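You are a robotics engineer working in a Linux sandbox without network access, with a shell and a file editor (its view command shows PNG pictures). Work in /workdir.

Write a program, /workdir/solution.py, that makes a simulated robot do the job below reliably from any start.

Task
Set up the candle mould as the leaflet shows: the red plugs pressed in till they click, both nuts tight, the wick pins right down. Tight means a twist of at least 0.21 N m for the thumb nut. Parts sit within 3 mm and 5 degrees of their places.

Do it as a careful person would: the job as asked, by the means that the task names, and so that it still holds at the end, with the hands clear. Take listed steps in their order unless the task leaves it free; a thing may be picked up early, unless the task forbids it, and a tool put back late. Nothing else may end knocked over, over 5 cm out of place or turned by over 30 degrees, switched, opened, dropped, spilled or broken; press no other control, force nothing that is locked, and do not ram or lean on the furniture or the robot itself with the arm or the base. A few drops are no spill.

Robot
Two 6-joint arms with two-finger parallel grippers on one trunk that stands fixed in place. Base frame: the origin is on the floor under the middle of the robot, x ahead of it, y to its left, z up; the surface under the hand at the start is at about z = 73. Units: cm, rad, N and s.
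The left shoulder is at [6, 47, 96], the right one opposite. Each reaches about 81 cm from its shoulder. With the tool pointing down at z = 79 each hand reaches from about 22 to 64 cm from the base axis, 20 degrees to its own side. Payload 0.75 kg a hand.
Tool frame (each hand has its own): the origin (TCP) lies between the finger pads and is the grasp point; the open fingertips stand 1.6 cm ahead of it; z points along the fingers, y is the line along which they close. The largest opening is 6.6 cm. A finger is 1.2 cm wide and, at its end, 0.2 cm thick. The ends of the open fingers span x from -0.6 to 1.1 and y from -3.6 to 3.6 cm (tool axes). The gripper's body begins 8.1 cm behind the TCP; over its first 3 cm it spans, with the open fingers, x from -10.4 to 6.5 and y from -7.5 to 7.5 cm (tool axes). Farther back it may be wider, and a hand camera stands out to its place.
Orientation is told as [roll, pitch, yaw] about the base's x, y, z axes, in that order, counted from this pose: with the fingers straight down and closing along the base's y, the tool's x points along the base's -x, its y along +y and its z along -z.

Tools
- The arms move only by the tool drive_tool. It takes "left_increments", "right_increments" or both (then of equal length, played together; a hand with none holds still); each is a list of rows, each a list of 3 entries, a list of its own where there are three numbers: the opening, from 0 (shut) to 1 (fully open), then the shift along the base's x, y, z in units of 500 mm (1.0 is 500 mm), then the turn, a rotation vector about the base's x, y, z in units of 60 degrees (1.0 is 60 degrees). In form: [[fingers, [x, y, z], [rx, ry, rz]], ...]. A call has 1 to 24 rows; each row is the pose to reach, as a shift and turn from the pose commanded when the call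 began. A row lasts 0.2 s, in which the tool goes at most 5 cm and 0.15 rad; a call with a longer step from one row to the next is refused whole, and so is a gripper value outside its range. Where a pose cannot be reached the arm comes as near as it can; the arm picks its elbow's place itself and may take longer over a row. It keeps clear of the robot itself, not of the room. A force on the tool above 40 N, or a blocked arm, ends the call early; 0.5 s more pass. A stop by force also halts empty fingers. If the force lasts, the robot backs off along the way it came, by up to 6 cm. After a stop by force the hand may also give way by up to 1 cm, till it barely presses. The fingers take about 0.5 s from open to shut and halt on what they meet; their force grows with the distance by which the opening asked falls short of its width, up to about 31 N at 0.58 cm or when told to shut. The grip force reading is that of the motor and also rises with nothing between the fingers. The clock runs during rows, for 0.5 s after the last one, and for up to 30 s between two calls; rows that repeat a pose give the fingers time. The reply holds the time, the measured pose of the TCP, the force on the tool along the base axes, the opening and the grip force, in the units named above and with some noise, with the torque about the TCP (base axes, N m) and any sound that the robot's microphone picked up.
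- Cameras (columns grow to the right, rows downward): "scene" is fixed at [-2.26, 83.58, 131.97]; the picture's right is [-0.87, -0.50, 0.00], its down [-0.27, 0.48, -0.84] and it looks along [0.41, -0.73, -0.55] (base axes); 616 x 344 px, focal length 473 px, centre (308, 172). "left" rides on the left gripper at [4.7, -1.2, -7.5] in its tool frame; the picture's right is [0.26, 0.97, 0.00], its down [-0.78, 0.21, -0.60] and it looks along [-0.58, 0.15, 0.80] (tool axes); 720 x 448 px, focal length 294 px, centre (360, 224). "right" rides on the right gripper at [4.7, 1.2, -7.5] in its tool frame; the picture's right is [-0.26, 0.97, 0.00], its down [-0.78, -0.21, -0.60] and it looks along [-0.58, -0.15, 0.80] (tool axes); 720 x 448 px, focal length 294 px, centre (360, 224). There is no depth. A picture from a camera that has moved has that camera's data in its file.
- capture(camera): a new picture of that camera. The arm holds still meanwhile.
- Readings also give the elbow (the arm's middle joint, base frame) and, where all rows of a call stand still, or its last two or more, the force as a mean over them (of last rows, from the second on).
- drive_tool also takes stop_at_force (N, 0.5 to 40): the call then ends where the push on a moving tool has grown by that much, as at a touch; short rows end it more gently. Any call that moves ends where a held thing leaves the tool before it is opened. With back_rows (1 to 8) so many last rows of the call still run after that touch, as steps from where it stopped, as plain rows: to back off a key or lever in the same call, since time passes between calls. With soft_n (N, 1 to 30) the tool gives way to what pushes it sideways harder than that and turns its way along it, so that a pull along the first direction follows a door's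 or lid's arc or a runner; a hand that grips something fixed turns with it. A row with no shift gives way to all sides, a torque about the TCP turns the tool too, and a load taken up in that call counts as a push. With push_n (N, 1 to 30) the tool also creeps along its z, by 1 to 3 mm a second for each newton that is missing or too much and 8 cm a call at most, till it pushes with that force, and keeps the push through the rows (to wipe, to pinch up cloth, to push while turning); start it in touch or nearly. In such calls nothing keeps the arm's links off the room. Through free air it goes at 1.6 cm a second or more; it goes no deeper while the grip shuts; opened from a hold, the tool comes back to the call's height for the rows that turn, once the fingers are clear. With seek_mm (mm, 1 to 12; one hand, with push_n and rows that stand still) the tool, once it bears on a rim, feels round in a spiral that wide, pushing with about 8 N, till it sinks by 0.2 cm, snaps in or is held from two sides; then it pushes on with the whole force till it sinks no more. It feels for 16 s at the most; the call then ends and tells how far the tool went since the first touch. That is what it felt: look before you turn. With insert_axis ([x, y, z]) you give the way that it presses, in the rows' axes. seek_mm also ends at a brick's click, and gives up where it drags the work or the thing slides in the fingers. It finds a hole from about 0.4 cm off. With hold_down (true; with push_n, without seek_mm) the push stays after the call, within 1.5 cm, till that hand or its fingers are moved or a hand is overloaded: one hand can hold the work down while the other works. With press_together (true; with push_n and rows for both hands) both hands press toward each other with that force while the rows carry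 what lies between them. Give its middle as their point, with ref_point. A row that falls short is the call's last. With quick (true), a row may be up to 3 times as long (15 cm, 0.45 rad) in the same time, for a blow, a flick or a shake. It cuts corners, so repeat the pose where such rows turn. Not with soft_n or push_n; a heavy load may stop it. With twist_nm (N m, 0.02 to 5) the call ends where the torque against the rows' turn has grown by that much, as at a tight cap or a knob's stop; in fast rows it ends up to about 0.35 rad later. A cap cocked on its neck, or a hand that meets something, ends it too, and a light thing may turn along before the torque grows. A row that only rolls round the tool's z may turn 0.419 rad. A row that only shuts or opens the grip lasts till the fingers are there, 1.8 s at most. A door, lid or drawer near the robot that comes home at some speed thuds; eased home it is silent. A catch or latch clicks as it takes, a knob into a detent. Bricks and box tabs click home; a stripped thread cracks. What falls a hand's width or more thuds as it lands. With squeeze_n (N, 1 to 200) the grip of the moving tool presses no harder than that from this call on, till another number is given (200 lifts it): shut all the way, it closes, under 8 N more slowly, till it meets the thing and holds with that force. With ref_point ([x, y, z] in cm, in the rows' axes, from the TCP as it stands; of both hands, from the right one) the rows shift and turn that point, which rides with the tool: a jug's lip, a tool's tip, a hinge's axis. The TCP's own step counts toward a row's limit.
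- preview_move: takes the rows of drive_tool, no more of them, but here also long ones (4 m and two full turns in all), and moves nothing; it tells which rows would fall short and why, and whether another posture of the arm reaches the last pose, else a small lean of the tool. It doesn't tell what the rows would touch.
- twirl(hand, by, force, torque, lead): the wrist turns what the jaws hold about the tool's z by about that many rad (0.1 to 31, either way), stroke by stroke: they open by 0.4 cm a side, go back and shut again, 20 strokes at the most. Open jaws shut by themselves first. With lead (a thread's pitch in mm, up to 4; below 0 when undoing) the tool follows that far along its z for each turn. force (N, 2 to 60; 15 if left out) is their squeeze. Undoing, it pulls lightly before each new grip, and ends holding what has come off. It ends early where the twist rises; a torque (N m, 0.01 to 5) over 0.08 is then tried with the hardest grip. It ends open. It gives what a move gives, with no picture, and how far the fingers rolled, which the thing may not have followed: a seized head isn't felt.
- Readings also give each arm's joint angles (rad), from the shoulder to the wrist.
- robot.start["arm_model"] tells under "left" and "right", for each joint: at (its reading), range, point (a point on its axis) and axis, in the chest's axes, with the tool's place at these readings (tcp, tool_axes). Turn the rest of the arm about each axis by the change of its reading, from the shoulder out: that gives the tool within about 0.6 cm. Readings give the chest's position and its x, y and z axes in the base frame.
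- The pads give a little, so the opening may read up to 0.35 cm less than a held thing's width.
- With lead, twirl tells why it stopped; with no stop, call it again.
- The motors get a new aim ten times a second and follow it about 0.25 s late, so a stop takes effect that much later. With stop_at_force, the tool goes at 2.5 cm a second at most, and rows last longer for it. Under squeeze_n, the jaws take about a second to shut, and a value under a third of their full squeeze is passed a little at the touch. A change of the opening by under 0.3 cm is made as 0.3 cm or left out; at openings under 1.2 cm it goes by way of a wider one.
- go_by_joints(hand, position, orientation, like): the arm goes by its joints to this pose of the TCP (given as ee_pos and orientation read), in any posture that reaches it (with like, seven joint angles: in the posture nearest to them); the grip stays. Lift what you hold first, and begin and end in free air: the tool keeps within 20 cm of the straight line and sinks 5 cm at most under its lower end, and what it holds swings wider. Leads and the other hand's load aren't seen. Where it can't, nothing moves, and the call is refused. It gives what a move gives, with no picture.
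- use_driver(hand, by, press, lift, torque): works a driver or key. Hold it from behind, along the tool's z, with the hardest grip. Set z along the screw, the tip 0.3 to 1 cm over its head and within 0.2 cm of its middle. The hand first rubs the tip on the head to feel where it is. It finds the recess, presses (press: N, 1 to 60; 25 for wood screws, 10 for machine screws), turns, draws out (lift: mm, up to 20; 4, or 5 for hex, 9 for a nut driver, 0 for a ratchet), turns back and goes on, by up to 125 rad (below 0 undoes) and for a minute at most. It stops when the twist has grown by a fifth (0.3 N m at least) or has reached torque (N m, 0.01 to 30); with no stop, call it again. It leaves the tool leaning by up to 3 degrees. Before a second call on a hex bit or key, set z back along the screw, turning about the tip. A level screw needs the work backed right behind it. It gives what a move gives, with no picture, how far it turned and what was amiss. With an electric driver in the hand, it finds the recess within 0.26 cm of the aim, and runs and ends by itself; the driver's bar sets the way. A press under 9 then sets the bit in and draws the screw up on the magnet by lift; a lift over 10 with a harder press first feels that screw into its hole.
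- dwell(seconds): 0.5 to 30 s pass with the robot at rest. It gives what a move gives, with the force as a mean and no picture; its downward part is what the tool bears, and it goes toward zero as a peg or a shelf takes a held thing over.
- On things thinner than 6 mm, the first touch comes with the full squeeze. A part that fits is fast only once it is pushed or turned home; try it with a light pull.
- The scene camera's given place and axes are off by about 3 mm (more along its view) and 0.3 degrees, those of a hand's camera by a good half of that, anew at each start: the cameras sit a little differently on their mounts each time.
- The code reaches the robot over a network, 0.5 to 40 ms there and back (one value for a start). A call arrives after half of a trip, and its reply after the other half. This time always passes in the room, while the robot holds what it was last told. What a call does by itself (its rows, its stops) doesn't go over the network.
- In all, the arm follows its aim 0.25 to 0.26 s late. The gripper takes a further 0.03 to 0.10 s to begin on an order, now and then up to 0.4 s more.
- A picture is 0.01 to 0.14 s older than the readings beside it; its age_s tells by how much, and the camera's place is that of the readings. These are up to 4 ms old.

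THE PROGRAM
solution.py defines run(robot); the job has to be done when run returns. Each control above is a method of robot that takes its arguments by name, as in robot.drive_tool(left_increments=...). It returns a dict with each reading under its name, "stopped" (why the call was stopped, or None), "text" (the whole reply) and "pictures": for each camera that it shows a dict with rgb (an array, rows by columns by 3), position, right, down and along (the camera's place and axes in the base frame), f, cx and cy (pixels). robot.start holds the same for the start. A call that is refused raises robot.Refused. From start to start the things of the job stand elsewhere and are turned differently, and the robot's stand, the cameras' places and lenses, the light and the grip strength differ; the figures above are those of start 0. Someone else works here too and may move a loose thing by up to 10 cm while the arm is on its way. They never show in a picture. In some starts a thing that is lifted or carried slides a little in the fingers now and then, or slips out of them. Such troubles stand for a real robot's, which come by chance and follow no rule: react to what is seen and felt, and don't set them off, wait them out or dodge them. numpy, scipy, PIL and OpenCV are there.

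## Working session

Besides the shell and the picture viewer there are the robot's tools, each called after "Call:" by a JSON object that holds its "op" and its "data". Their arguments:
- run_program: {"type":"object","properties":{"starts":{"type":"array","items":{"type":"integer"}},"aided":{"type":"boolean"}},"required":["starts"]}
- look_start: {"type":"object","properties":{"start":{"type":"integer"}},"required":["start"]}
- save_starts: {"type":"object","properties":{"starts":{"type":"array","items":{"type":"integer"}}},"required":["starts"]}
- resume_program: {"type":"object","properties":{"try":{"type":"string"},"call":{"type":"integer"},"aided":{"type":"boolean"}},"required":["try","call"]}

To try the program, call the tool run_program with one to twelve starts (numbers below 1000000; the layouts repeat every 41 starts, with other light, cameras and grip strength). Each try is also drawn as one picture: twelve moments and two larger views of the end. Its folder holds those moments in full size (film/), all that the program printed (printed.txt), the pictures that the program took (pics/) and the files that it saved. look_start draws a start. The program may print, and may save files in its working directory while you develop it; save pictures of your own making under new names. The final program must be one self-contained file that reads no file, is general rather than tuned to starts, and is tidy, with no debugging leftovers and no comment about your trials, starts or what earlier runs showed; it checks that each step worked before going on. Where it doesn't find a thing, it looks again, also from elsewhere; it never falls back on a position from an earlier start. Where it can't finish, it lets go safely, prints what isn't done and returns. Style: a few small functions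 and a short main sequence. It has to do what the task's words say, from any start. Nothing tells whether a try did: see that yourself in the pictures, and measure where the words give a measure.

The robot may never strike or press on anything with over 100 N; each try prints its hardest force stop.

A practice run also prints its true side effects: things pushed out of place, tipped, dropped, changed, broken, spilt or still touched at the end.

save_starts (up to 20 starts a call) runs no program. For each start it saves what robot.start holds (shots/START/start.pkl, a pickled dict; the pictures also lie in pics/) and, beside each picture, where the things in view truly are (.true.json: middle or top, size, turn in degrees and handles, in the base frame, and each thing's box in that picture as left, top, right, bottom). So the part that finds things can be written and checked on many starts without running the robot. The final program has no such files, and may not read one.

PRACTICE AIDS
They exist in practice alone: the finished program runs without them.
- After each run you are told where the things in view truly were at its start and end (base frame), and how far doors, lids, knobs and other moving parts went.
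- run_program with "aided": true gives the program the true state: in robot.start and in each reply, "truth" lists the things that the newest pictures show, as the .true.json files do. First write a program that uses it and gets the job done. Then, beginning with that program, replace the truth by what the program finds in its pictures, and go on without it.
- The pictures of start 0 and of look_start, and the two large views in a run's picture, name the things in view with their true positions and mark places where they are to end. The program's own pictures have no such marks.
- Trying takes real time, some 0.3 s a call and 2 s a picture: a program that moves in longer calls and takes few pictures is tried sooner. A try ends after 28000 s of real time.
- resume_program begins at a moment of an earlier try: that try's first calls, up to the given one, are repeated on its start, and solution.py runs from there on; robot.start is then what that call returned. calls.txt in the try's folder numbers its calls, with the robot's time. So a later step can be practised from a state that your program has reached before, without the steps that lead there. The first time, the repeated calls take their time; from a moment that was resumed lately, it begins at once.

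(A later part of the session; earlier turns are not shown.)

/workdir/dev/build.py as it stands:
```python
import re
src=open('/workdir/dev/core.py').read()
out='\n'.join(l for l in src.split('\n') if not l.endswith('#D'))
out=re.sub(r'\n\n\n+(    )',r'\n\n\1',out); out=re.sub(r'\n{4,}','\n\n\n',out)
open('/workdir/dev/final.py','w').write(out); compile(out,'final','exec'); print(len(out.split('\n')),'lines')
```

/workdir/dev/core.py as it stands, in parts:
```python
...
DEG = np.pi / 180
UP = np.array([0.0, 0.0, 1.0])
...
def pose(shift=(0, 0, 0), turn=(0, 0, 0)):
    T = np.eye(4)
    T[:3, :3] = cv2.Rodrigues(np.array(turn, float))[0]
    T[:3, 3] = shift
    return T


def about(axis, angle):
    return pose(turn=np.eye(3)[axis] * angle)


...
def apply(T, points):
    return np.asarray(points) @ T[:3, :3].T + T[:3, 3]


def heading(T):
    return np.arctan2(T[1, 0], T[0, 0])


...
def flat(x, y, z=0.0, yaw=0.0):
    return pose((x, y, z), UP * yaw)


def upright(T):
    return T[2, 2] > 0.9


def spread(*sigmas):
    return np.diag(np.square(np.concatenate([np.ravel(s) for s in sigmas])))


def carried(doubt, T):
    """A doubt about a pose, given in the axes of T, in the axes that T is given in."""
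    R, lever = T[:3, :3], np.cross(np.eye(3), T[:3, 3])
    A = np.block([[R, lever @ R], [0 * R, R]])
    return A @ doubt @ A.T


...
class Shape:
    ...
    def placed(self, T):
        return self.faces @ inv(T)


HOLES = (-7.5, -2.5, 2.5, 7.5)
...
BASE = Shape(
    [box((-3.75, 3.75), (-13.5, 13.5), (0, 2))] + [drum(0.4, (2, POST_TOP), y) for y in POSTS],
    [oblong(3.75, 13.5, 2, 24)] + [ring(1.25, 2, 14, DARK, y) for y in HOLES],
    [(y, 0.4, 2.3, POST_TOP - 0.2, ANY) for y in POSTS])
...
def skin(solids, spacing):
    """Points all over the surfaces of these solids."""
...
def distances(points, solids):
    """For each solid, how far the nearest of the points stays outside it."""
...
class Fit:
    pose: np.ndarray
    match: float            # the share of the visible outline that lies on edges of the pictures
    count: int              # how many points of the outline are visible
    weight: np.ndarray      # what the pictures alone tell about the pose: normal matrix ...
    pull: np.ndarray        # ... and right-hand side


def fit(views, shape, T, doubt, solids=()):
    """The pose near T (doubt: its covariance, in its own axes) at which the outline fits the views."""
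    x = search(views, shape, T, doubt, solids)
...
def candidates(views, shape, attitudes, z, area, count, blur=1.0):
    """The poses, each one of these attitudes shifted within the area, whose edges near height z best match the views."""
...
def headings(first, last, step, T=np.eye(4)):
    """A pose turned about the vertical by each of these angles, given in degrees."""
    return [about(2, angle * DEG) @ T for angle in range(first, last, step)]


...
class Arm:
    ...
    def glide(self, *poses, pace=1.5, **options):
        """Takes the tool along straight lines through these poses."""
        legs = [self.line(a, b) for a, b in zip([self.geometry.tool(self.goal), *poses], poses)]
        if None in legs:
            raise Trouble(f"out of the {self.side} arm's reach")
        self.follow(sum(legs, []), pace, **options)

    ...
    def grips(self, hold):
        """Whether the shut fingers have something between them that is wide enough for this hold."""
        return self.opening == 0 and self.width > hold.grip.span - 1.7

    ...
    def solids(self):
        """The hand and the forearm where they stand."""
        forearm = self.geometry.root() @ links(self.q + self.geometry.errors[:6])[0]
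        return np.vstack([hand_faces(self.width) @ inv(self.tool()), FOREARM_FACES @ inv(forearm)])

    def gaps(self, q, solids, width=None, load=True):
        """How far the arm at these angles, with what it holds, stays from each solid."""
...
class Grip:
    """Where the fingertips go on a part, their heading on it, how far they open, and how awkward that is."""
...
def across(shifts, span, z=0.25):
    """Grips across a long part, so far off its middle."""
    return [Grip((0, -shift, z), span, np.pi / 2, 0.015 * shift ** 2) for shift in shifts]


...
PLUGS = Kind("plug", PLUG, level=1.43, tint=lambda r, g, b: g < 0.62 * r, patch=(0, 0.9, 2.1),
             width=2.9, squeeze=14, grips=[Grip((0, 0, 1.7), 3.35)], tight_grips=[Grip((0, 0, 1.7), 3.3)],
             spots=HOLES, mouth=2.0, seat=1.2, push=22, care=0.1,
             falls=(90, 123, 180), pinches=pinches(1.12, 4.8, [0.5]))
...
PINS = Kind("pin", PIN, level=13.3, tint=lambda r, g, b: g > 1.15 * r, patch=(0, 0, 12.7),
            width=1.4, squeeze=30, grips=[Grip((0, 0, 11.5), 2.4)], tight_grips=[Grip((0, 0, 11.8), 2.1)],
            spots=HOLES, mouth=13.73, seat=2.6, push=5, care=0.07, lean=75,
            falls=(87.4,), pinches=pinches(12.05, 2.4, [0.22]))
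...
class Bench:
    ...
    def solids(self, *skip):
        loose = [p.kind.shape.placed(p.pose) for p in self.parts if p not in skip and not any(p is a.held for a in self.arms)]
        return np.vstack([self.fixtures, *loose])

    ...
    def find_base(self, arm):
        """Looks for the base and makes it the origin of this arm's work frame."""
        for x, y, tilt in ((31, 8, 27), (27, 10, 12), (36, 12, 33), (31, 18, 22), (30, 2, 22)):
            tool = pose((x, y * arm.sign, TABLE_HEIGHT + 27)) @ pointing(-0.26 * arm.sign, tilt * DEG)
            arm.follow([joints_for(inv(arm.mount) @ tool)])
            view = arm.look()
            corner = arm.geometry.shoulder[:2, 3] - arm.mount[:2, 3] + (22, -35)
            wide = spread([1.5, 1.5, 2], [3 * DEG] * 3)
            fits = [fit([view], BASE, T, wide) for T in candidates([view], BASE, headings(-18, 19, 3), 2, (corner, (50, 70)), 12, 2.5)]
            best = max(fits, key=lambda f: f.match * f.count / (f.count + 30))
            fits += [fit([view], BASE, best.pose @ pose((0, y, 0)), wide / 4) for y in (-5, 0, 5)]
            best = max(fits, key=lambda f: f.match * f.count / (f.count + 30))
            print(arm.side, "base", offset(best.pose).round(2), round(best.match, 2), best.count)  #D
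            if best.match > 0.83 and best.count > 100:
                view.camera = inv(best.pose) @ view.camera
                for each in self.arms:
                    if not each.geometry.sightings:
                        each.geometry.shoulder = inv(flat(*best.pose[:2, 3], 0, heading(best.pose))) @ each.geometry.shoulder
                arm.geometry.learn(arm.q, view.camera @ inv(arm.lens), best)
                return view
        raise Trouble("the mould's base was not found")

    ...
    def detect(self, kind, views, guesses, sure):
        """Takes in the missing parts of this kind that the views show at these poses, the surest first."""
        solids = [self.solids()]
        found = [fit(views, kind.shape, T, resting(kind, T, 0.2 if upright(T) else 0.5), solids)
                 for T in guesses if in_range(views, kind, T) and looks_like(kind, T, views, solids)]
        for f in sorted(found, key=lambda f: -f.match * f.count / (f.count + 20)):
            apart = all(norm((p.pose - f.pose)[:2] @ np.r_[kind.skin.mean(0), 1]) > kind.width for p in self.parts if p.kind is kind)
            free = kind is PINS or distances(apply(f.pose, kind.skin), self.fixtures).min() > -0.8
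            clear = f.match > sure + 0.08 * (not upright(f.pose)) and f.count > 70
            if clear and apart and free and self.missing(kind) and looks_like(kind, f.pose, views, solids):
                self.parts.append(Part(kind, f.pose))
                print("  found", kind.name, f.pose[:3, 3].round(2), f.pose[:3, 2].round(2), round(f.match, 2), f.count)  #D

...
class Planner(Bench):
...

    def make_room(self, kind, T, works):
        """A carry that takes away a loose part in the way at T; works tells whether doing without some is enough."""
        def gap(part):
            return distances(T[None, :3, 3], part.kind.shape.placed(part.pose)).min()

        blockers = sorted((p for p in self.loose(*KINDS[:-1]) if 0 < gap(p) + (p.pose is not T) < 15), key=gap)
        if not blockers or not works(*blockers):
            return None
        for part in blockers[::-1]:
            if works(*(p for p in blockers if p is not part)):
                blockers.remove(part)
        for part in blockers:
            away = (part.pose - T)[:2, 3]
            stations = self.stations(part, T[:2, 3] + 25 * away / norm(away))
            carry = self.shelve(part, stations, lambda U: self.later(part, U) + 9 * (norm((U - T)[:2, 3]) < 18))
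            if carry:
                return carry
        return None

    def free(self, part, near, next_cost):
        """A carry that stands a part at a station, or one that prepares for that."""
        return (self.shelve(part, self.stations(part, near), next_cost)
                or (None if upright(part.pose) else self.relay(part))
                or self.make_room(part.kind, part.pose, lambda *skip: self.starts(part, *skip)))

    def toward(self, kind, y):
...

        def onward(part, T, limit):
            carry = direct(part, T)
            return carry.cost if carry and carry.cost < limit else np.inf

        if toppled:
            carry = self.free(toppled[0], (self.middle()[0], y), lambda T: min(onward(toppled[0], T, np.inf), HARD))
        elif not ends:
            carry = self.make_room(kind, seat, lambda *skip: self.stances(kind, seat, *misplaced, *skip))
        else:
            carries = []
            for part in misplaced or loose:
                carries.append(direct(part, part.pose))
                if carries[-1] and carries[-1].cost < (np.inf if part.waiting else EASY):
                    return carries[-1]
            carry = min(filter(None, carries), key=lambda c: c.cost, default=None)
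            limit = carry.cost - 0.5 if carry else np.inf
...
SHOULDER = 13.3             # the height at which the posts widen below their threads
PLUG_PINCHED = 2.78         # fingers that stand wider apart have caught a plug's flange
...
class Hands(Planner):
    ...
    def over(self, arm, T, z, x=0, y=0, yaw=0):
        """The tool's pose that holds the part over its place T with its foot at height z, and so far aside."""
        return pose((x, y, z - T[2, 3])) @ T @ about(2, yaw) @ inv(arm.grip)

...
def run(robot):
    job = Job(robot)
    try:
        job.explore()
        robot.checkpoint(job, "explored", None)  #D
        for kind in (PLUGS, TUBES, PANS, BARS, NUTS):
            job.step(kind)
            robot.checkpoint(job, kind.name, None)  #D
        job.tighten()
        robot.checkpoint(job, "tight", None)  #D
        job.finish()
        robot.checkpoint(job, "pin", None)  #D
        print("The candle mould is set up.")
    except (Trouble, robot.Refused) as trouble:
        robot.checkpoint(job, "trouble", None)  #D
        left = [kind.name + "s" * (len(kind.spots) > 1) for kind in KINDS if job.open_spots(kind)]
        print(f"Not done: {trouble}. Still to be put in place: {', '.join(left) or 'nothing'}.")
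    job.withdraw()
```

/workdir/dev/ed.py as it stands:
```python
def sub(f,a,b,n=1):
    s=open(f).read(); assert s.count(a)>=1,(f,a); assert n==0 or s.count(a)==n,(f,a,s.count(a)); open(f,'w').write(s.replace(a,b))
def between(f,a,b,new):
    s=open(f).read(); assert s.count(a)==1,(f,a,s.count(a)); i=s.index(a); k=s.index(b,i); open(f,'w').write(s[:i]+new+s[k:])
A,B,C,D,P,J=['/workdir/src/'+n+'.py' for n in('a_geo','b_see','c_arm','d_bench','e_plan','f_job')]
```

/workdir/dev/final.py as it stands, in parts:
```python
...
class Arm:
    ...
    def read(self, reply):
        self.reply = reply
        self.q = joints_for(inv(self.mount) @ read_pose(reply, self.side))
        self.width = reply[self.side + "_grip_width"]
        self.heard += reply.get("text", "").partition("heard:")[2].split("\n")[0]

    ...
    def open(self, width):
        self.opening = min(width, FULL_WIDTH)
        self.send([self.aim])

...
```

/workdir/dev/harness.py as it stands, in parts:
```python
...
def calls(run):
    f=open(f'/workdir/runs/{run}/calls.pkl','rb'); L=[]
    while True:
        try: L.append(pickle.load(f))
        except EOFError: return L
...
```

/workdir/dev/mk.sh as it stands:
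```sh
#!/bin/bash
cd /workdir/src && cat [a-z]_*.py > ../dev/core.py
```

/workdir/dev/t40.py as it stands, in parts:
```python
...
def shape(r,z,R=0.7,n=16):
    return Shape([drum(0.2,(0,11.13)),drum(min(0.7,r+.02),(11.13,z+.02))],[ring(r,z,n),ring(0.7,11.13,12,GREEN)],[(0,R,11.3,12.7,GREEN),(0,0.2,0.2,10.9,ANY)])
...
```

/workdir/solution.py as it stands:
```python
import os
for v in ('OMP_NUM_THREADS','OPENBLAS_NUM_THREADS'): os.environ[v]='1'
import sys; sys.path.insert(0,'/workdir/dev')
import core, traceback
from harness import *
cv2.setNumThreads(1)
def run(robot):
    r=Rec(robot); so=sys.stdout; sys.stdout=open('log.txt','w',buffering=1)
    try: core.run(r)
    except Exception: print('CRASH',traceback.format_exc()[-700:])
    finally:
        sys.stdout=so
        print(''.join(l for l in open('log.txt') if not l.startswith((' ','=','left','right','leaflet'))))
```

```bash
cd /workdir/dev; python - <<'EOF'
from harness import *
L=calls('030_start24')
for n in range(136,145):
    name,k,r=L[n]
    print(n,name,{a:(b if not a.endswith('increments') else [(round(x[0],2),np.round(np.array(x[1])*50,2).tolist()) for x in b]) for a,b in k.items()})
    print('    ',r.get('left_ee_pos'),r.get('left_contact_force'),r.get('left_grip_width'),r.get('stopped'),r.get('left_joint angles'))
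EOF
sed -n 54,67p ../runs/030_start24/log.txt | cut -c1-200; sed -n 78p ../runs/030_start24/log.txt
```

```text
136 drive_tool {'left_increments': [(0.0, [-0.12, -0.28, 0.02]), (0.0, [-0.17, -0.26, -0.01]), (0.0, [-0.19, -0.25, -0.02]), (0.0, [-0.19, -0.25, -0.02])]}
     [49.89, 13.77, 78.92] [2.4, -2.6, -1.4] 2.77 None [0.846, 0.761, 0.0, 1.489, -0.888, 0.771, 1.656]
137 drive_tool {'left_increments': [(0.0, [0.24, 0.73, -0.41]), (0.0, [0.23, 1.1, -0.72]), (0.0, [0.14, 0.63, -1.27]), (0.0, [0.12, 0.41, -1.38]), (0.0, [0.1, 0.19, -1.49]), (0.0, [0.08, 0.01, -1.58]), (0.0, [0.07, -0.07, -1.62]), (0.0, [0.07, -0.07, -1.62])]}
     [50.01, 13.69, 78.37] [-1.1, 1.9, 0.7] 2.77 None [0.846, 0.775, 0.0, 1.487, -0.906, 0.761, 1.679]
138 drive_tool {'left_increments': [(0.0, [0.08, 0.1, -0.15]), (0.0, [0.12, 0.15, -0.44]), (0.0, [0.15, 0.17, -0.74]), (0.0, [0.16, 0.18, -0.99]), (0.0, [0.17, 0.19, -1.09]), (0.0, [0.17, 0.19, -1.09])]}
     [50.01, 13.66, 77.47] [-1.7, 1.8, 2.0] 2.77 None [0.846, 0.796, 0.0, 1.484, -0.922, 0.75, 1.703]
139 drive_tool {'left_increments': [(0.0, [0.18, 0.23, -0.03]), (0.0, [0.23, 0.24, -0.03]), (0.0, [0.23, 0.24, -0.03])]}
     [50.03, 13.65, 77.46] [-4.1, 1.9, 2.6] 2.77 None [0.846, 0.798, 0.0, 1.48, -0.92, 0.752, 1.703]
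140 drive_tool {'left_increments': [(0.0, [-0.27, 0.2, -0.68]), (0.0, [-0.54, 0.41, -1.36]), (0.0, [-0.82, 0.63, -2.02]), (0.0, [-1.1, 0.85, -2.69]), (0.0, [-1.39, 1.07, -3.34]), (0.0, [-1.68, 1.3, -3.99]), (0.0, [-1.68, 1.3, -3.99])]}
     [50.0, 13.64, 77.3] [-6.1, 4.0, 27.6] 2.77 None [0.846, 0.803, 0.0, 1.473, -0.909, 0.759, 1.695]
141 drive_tool {'left_increments': [(0.51, [0.87, -0.68, 1.97]), (0.51, [1.68, -1.3, 3.99]), (0.51, [1.68, -1.3, 3.99])]}
     [49.99, 13.81, 77.32] [-2.5, 2.0, 4.7] 3.3 stopped in row 1 (left hand): the force on the tool passed its limit at 40 N (the readings are from after the stop); the commanded pose is now the measured one [0.846, 0.803, 0.0, 1.475, -0.908, 0.766, 1.698]
142 go_by_joints {'hand': 'left', 'position': [50.47, 13.33, 78.75], 'orientation': [0.015, -0.674, 0.207], 'like': [0.846, 0.803, 0.0, 1.475, -0.908, 0.766, 1.698]}
     [49.97, 13.75, 77.36] [0.3, 1.0, 0.5] 3.08 None [0.846, 0.801, 0.0, 1.473, -0.906, 0.766, 1.695]
143 drive_tool {'left_increments': [(0.51, [-0.61, -0.25, 0.93]), (0.51, [-1.28, -0.36, 1.68]), (0.51, [-1.96, -0.47, 2.45]), (0.51, [-2.66, -0.6, 3.25]), (0.51, [-3.27, -0.71, 3.96]), (0.51, [-3.53, -0.75, 4.24]), (0.51, [-3.53, -0.75, 4.24])]}
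     [46.89, 13.24, 81.14] [2.0, -1.9, -0.6] 3.38 None [0.902, 0.682, 0.0, 1.555, -0.862, 0.829, 1.688]
144 capture {'camera': 'left'}
     None None None None None
      22 [-0.02  0.    1.31] [ 0.1  0.2 -0.1] [-3.7, 2.9, 24.4] 2.83 3
    check plug [-0.1 -0.3  0.4] [-0.   0.3 -0. ] 0.89 0.91 57 error 0.05         true-est [0. 0. 0.] -110.0 0
  pick plug [-6.3 28.7  0. ] left tilt 42 0 hd -7 to [0.  7.5 1.2] hd 11 cost 1.3 t 249.5 call 108
    located [0.12 0.01 0.01] 0.85 67 others []
       settle [0.6]
    width 2.45 12.0 off [0.29 0.09 0.14]
    in hand [-0.3 -0.   1.3] [-0.2  0.1 -0. ] [0.81, 0.83] 51 base [(0.86, 45)] [-0.2 -0.1  0. ] 
         true-est [ 1.5  0.2 -1. ] -60.0 1
       settle [0.9]
      probe [ 0.24 -0.22  2.06] [-0.1 -0.8 -0.3] [-5.9, 5.6, 10.1] 2.8 3
    in hand [ 1.2 -0.3 -0.1] [-0.7 -3.3 -0. ] [0.74, 0.79] 51 base [(0.69, 42)] [-0.3 -0.2  0.1] 
         true-est [ 1.8  0.7 -1. ] -61.0 5
       settle [1.0, 0.8]
      probe [-0.04 -0.09  1.81] [ 0.2 -0.3  0.2] [-5.6, 3.0, 6.0] 2.8 3
    STOP ["left joints allow a turn about the tool's z of: [4.712, -1.222]", 'stops so far: 1, the hardest at 40 N', 'stopped in row 1 (left hand): the force on the tool passed its limit at 40 N (the readings are from after the stop); the commanded pose is now the measured one']
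```

```bash
cd /workdir/dev; python build.py; cat > lint.py <<'EOF'
import ast,re,sys,collections
src=open('/workdir/dev/final.py').read(); t=ast.parse(src)
names=collections.Counter(re.findall(r'[A-Za-z_]\w*',src))
defs=set()
for n in ast.walk(t):
    if isinstance(n,(ast.FunctionDef,ast.ClassDef)): defs.add(n.name)
    if isinstance(n,ast.Name) and isinstance(n.ctx,ast.Store): defs.add(n.id)
    if isinstance(n,ast.Attribute) and isinstance(n.ctx,ast.Store): defs.add(n.attr)
    if isinstance(n,(ast.Import,ast.ImportFrom)): defs|={(a.asname or a.name) for a in n.names}
    if isinstance(n,ast.arg): defs.add(n.arg)
print('once:',[d for d in defs if names[d]<2])
for f in ast.walk(t):
    if isinstance(f,ast.FunctionDef):
        st={n.id for n in ast.walk(f) if isinstance(n,ast.Name) and isinstance(n.ctx,ast.Store)}|{a.arg for a in f.args.args}
        ld={n.id for n in ast.walk(f) if isinstance(n,ast.Name) and isinstance(n.ctx,ast.Load)}
        u=st-ld-{'_','self'}
        if u: print(f.name,'unused',u)
        if f.end_lineno-f.lineno>26: print(f.name,'long',f.end_lineno-f.lineno)
print('long lines',[(i+1,len(l)) for i,l in enumerate(src.split('\n')) if len(l)>130])
print([l for l in src.split('\n') if 'print(' in l or 'open(' in l.replace('.open(','') or 'truth' in l])
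EOF
python lint.py; cat dryrun.py | head -40
```

```text
1875 lines
once: ['__post_init__']
low_route long 33
make_room unused {'kind'}
toward long 29
long lines [(1031, 135), (1086, 133), (1305, 131), (1413, 131), (1435, 133), (1604, 135)]
['    def open(self, width):', '            print(f"Trying again, since {trouble}.")', '        print("The candle mould is set up.")', '        print(f"Not done: {trouble}. Still to be put in place: {\', \'.join(left) or \'nothing\'}.")']
"""control flow dry run with a perfect robot"""
import plan,core,sys
from core import *
np.set_printoptions(precision=2,suppress=True,linewidth=200)
j,b=plan.world(int(sys.argv[1]))
class R:
    n=0; truth=None
    class Refused(Exception): pass
    def checkpoint(s,j,name,e): print('==',name)
    def nut(s,j,arm,nut,hold,tag,t): print('      ',tag)
j.robot=R()
def send(self,aims,**o):
    self.q=self.goal; self.aim=aims[-1]
    if self.opening: self.width=self.opening
    elif 'squeeze_n' in o: self.width=2.72 if j.cur.grip.span==5.2 else j.cur.grip.span-1.05
    elif not self.held and j.cur.grip.span!=5.2: self.width=0
    self.reply[self.side+'_ft_torque']=[0,0,.05+.15*max(0,sum(n.flats for n in NS)-96)]; self.reply[self.side+'_contact_force']=[0,0,0]
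Arm.send=send
NS=[]; oi=Nut.__init__
def ni(s,*a): oi(s,*a); NS.append(s)
Nut.__init__=ni
op=Arm.press
def press(s,p,f):
    op(s,p,f)
    if f>20: s.heard+=' snap'
Arm.press=press
oa=Hands.approach
def ap(s,h,T): s.cur=h; oa(s,h,T)
Hands.approach=ap
class V: pass
def look(s,arm):
    v=V(); v.camera=arm.tool()@arm.lens; v.found=Fit(np.eye(4),1,1,0,0); return v
Bench.look=look
core.fit=lambda views,shape,T,doubt,solids=(): Fit(T.copy(),.9,100,0,0)
Job.explore=lambda s:0
core.Job=lambda r:j
core.run(j.robot)
```

```bash
cd /workdir/dev; python - <<'EOF'
from ed import *
sub(P,"def make_room(self, kind, T, works):","def make_room(self, T, works):")
sub(P,"self.make_room(part.kind, part.pose, lambda","self.make_room(part.pose, lambda")
sub(P,"self.make_room(kind, seat, lambda","self.make_room(seat, lambda")
sub(J,"except (Trouble, robot.Refused) as trouble:","except (Trouble, robot.Refused, ValueError) as trouble:")
EOF
bash mk.sh; python build.py; awk 'length>124 {print FILENAME":"FNR": "$0}' ../src/*.py | grep -v '#D$'
```

```text
1875 lines
../src/c_arm.py:367:                 return path[1:] if all(self.gaps((a + b) / 2, solids).min() > floor for a, b in zip(path, path[1:])) else None
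../src/d_bench.py:80:             width=5.2, squeeze=30, grips=across((0, 2.5, 5), 6.2) + [Grip((0, y, 0.55), 4.6, 0, 1.0) for y in (-11.9, 11.9)],
../src/d_bench.py:88:             width=2.9, squeeze=20, grips=[Grip((0, 0, 0.3), 4.0)], tight_grips=[Grip((x, 0, 0.65), 3.6) for x in (-0.35, 0.35)],
../src/d_bench.py:113:         return spread([shift, shift, 0.05], [0.7 * DEG if kind is PINS else 0.1 * DEG] * 2, shift / 8 if kind.long else 0.01)
../src/d_bench.py:171:         loose = [p.kind.shape.placed(p.pose) for p in self.parts if p not in skip and not any(p is a.held for a in self.arms)]
../src/d_bench.py:236:             fits = [fit([view], BASE, T, wide) for T in candidates([view], BASE, headings(-18, 19, 3), 2, (corner, (50, 70)), 12, 2.5)]
../src/d_bench.py:245:                         each.geometry.shoulder = inv(flat(*best.pose[:2, 3], 0, heading(best.pose))) @ each.geometry.shoulder
../src/d_bench.py:293:             apart = all(norm((p.pose - f.pose)[:2] @ np.r_[kind.skin.mean(0), 1]) > kind.width for p in self.parts if p.kind is kind)
../src/d_bench.py:307:         fits = [fit(views, kind.shape, pose(UP * up) @ T, carried(spread([side, side, z], [tilt * DEG] * 2, side / 13), pivot),
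../src/e_plan.py:37:     return [(abs(t) / 25, end @ about(2, half + t * DEG)) for t in (0, -15, 15, -30, 30) for half in (0, np.pi) for end in ends]
../src/e_plan.py:142:         return [flat(0, y, PINS.seat) for y in sorted(HOLES, key=lambda y: abs(y - near[1])) if all(abs(y - t) > 1 for t in taken)]
../src/f_job.py:7: SPIRAL = [(0, 0), (0, 0), (0.12, 0), (-0.12, 0), (0, 0.12), (0, -0.12), (0.17, 0.17), (-0.17, -0.17), (0.17, -0.17), (-0.17, 0.17)]
../src/f_job.py:32:         if found.match < 0.45 or any(f.match * f.count > 1.12 * found.match * found.count and f.match > found.match for f in rivals):
../src/f_job.py:47:         if not arm.grips(hold) or arm.width > (PLUG_PINCHED if kind is PLUGS and upright(part.pose) else hold.grip.span - 0.45):
../src/f_job.py:169:             arm.glide(*(self.over(arm, T, SHOULDER - 0.5 * t, *wobble * np.sin(np.array([3, 4, 5]) * 2 * np.pi * t) / (1, 1, 16))
../src/f_job.py:220:             if hold and length > 1 and distances(apply(T @ pose((0, length + 1, 0)), part.kind.skin), self.solids(part))[1:].min() > 0:
../src/f_job.py:314:             halves.append(list(takewhile(lambda q: q is not None and arm.gaps(q, solids, hold.grip.span).min() > 0.3, path)))
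```

```bash
cd /workdir/dev; python - <<'EOF'
from ed import *
sub(C,"""                return path[1:] if all(self.gaps((a + b) / 2, solids).min() > floor for a, b in zip(path, path[1:])) else None
""","""                clear = all(self.gaps((a + b) / 2, solids).min() > floor for a, b in zip(path, path[1:]))
                return path[1:] if clear else None
""")
sub(D,"width=5.2, squeeze=30, grips=across(","width=5.2, squeeze=30,\n            grips=across(")
sub(D,"grips=[Grip((0, 0, 0.3), 4.0)], tight_grips=","grips=[Grip((0, 0, 0.3), 4.0)],\n            tight_grips=")
sub(D,"""        return spread([shift, shift, 0.05], [0.7 * DEG if kind is PINS else 0.1 * DEG] * 2, shift / 8 if kind.long else 0.01)
""","""        tilt = 0.7 * DEG if kind is PINS else 0.1 * DEG
        return spread([shift, shift, 0.05], [tilt, tilt], shift / 8 if kind.long else 0.01)
""")
sub(D,"""        loose = [p.kind.shape.placed(p.pose) for p in self.parts if p not in skip and not any(p is a.held for a in self.arms)]
        return np.vstack([self.fixtures, *loose])
""","""        skip += tuple(arm.held for arm in self.arms)
        return np.vstack([self.fixtures, *(p.kind.shape.placed(p.pose) for p in self.parts if p not in skip)])
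""")
sub(D,"""            fits = [fit([view], BASE, T, wide) for T in candidates([view], BASE, headings(-18, 19, 3), 2, (corner, (50, 70)), 12, 2.5)]
            best = max(fits, key=lambda f: f.match * f.count / (f.count + 30))
            fits += [fit([view], BASE, best.pose @ pose((0, y, 0)), wide / 4) for y in (-5, 0, 5)]
            best = max(fits, key=lambda f: f.match * f.count / (f.count + 30))
""","""            guesses = candidates([view], BASE, headings(-18, 19, 3), 2, (corner, (50, 70)), 12, 2.5)
            best = max((fit([view], BASE, T, wide) for T in guesses), key=Fit.merit)
            shifted = [fit([view], BASE, best.pose @ pose((0, y, 0)), wide / 4) for y in (-5, 0, 5)]
            best = max(best, *shifted, key=Fit.merit)
""")
sub(B,"""    pull: np.ndarray        # ... and right-hand side
""","""    pull: np.ndarray        # ... and right-hand side

    def merit(self):
        return self.match * self.count / (self.count + 25)
""")
sub(D,"sorted(found, key=lambda f: -f.match * f.count / (f.count + 20)):","sorted(found, key=Fit.merit, reverse=True):")
sub(D,"""                for each in self.arms:
                    if not each.geometry.sightings:
                        each.geometry.shoulder = inv(flat(*best.pose[:2, 3], 0, heading(best.pose))) @ each.geometry.shoulder
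""","""                origin = flat(*best.pose[:2, 3], 0, heading(best.pose))
                for each in self.arms:
                    if not each.geometry.sightings:
                        each.geometry.shoulder = inv(origin) @ each.geometry.shoulder
""")
sub(D,"""            apart = all(norm((p.pose - f.pose)[:2] @ np.r_[kind.skin.mean(0), 1]) > kind.width for p in self.parts if p.kind is kind)
""","""            apart = all(norm((p.pose - f.pose)[:2] @ middle) > kind.width for p in self.parts if p.kind is kind)
""")
sub(D,"""        solids = [self.solids()]
        found = [fit(""","""        solids, middle = [self.solids()], np.r_[kind.skin.mean(0), 1]
        found = [fit(""")
sub(D,"""        fits = [fit(views, kind.shape, pose(UP * up) @ T, carried(spread([side, side, z], [tilt * DEG] * 2, side / 13), pivot),
                    [self.solids(part)]) for up, z, tilt in guesses]
""","""        fits = [fit(views, kind.shape, pose(UP * up) @ T, carried(doubt, pivot), [self.solids(part)])
                for up, z, tilt in guesses for doubt in [spread([side, side, z], [tilt * DEG] * 2, side / 13)]]
""")
sub(P,"""    return [(abs(t) / 25, end @ about(2, half + t * DEG)) for t in (0, -15, 15, -30, 30) for half in (0, np.pi) for end in ends]
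""","""    return [(abs(t) / 25, end @ about(2, half + t * DEG)) for t, half, end in product((0, -15, 15, -30, 30), (0, np.pi), ends)]
""".replace("    return [(abs(t) / 25, end @ about(2, half + t * DEG)) for","    return [(abs(t) / 25, end @ about(2, half + t * DEG))\n            for"))
sub(P,"""        return [flat(0, y, PINS.seat) for y in sorted(HOLES, key=lambda y: abs(y - near[1])) if all(abs(y - t) > 1 for t in taken)]
""","""        empty = [y for y in HOLES if all(abs(y - t) > 1 for t in taken)]
        return [flat(0, y, PINS.seat) for y in sorted(empty, key=lambda y: abs(y - near[1]))]
""")
sub(J,"(0, -0.12), (0.17, 0.17),","(0, -0.12),\n          (0.17, 0.17),")
sub(J,"""        if found.match < 0.45 or any(f.match * f.count > 1.12 * found.match * found.count and f.match > found.match for f in rivals):
""","""        beaten = any(f.match * f.count > 1.12 * found.match * found.count and f.match > found.match for f in rivals)
        if found.match < 0.45 or beaten:
""")
sub(J,"""        if not arm.grips(hold) or arm.width > (PLUG_PINCHED if kind is PLUGS and upright(part.pose) else hold.grip.span - 0.45):
""","""        widest = PLUG_PINCHED if kind is PLUGS and upright(part.pose) else hold.grip.span - 0.45
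        if not arm.grips(hold) or arm.width > widest:
""")
sub(J,"""            arm.glide(*(self.over(arm, T, SHOULDER - 0.5 * t, *wobble * np.sin(np.array([3, 4, 5]) * 2 * np.pi * t) / (1, 1, 16))
                        for t in np.linspace(0, 1, 41)), pace=0.25)
""","""            sways = [(t, np.sin(np.array([3, 4, 5]) * 2 * np.pi * t) / (1, 1, 16)) for t in np.linspace(0, 1, 41)]
            arm.glide(*(self.over(arm, T, SHOULDER - 0.5 * t, *wobble * sway) for t, sway in sways), pace=0.25)
""")
sub(J,"""            if hold and length > 1 and distances(apply(T @ pose((0, length + 1, 0)), part.kind.skin), self.solids(part))[1:].min() > 0:
""","""            pushed = apply(T @ pose((0, length + 1, 0)), part.kind.skin)
            if hold and length > 1 and distances(pushed, self.solids(part))[1:].min() > 0:
""")
sub(J,"""            halves.append(list(takewhile(lambda q: q is not None and arm.gaps(q, solids, hold.grip.span).min() > 0.3, path)))
""","""            clear = takewhile(lambda q: q is not None and arm.gaps(q, solids, hold.grip.span).min() > 0.3, path)
            halves.append(list(clear))
""")
EOF
bash mk.sh; python build.py; python lint.py; python dryrun.py 4 | tail -5; python t37.py 030_start40 030_start22 | grep -v "all 0"; python plan.py "[39]" 1 | tail -1
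```

```text
1890 lines
once: ['__post_init__']
low_route long 34
toward long 29
long lines []
['    def open(self, width):', '            print(f"Trying again, since {trouble}.")', '        print("The candle mould is set up.")', '        print(f"Not done: {trouble}. Still to be put in place: {\', \'.join(left) or \'nothing\'}.")']
    check pin [0. 0. 0.] [0. 0. 0.] 0.9 0.9 0.9 100 error 0.0
    check pin [0. 0. 0.] [0. 0. 0.] 0.9 0.9 0.9 100 error 0.0
    check pin [0. 0. 0.] [0. 0. 0.] 0.9 0.9 0.9 100 error 0.0
== pin
The candle mould is set up.
030_start40 24 [-0.09  0.06  0.04] 0.92 [ 0.12 -0.15 -0.16] 0.95
   missing [0, 0, 0, 0, 0, 0]
030_start22 24 [-0.2   0.01  0.01] 0.94 [-0.1   0.31 -0.23] 0.97
   missing [0, 0, 0, 0, 0, 0]
39 (45, -5) 39s plL42(1.0) plR28(0.7) plL42(1.0) plL35(1.5) tuR20(0.5) tuR10(0.3) tuR10(0.1) tuR0(0.4) paR10(0.0) SHOVEr baL20s-11->-14,1(4.2) baR10(0.0) nuL20->-10,5(0.6) nuR20(0.3) nuL10(0.0) [l10:247] [r10:277] piR35(0.8) piR20(0.7) piR20(0.6) piR10(0.3)
```

```bash
cd /workdir/dev; python - <<'EOF' | tail -2
import sys,final
sys.modules['core']=final; sys.argv=['x','4']
exec(open('dryrun.py').read())
EOF
cp core.py core_031.py; cp final.py /workdir/solution.py
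```

```text
The candle mould is set up.
```

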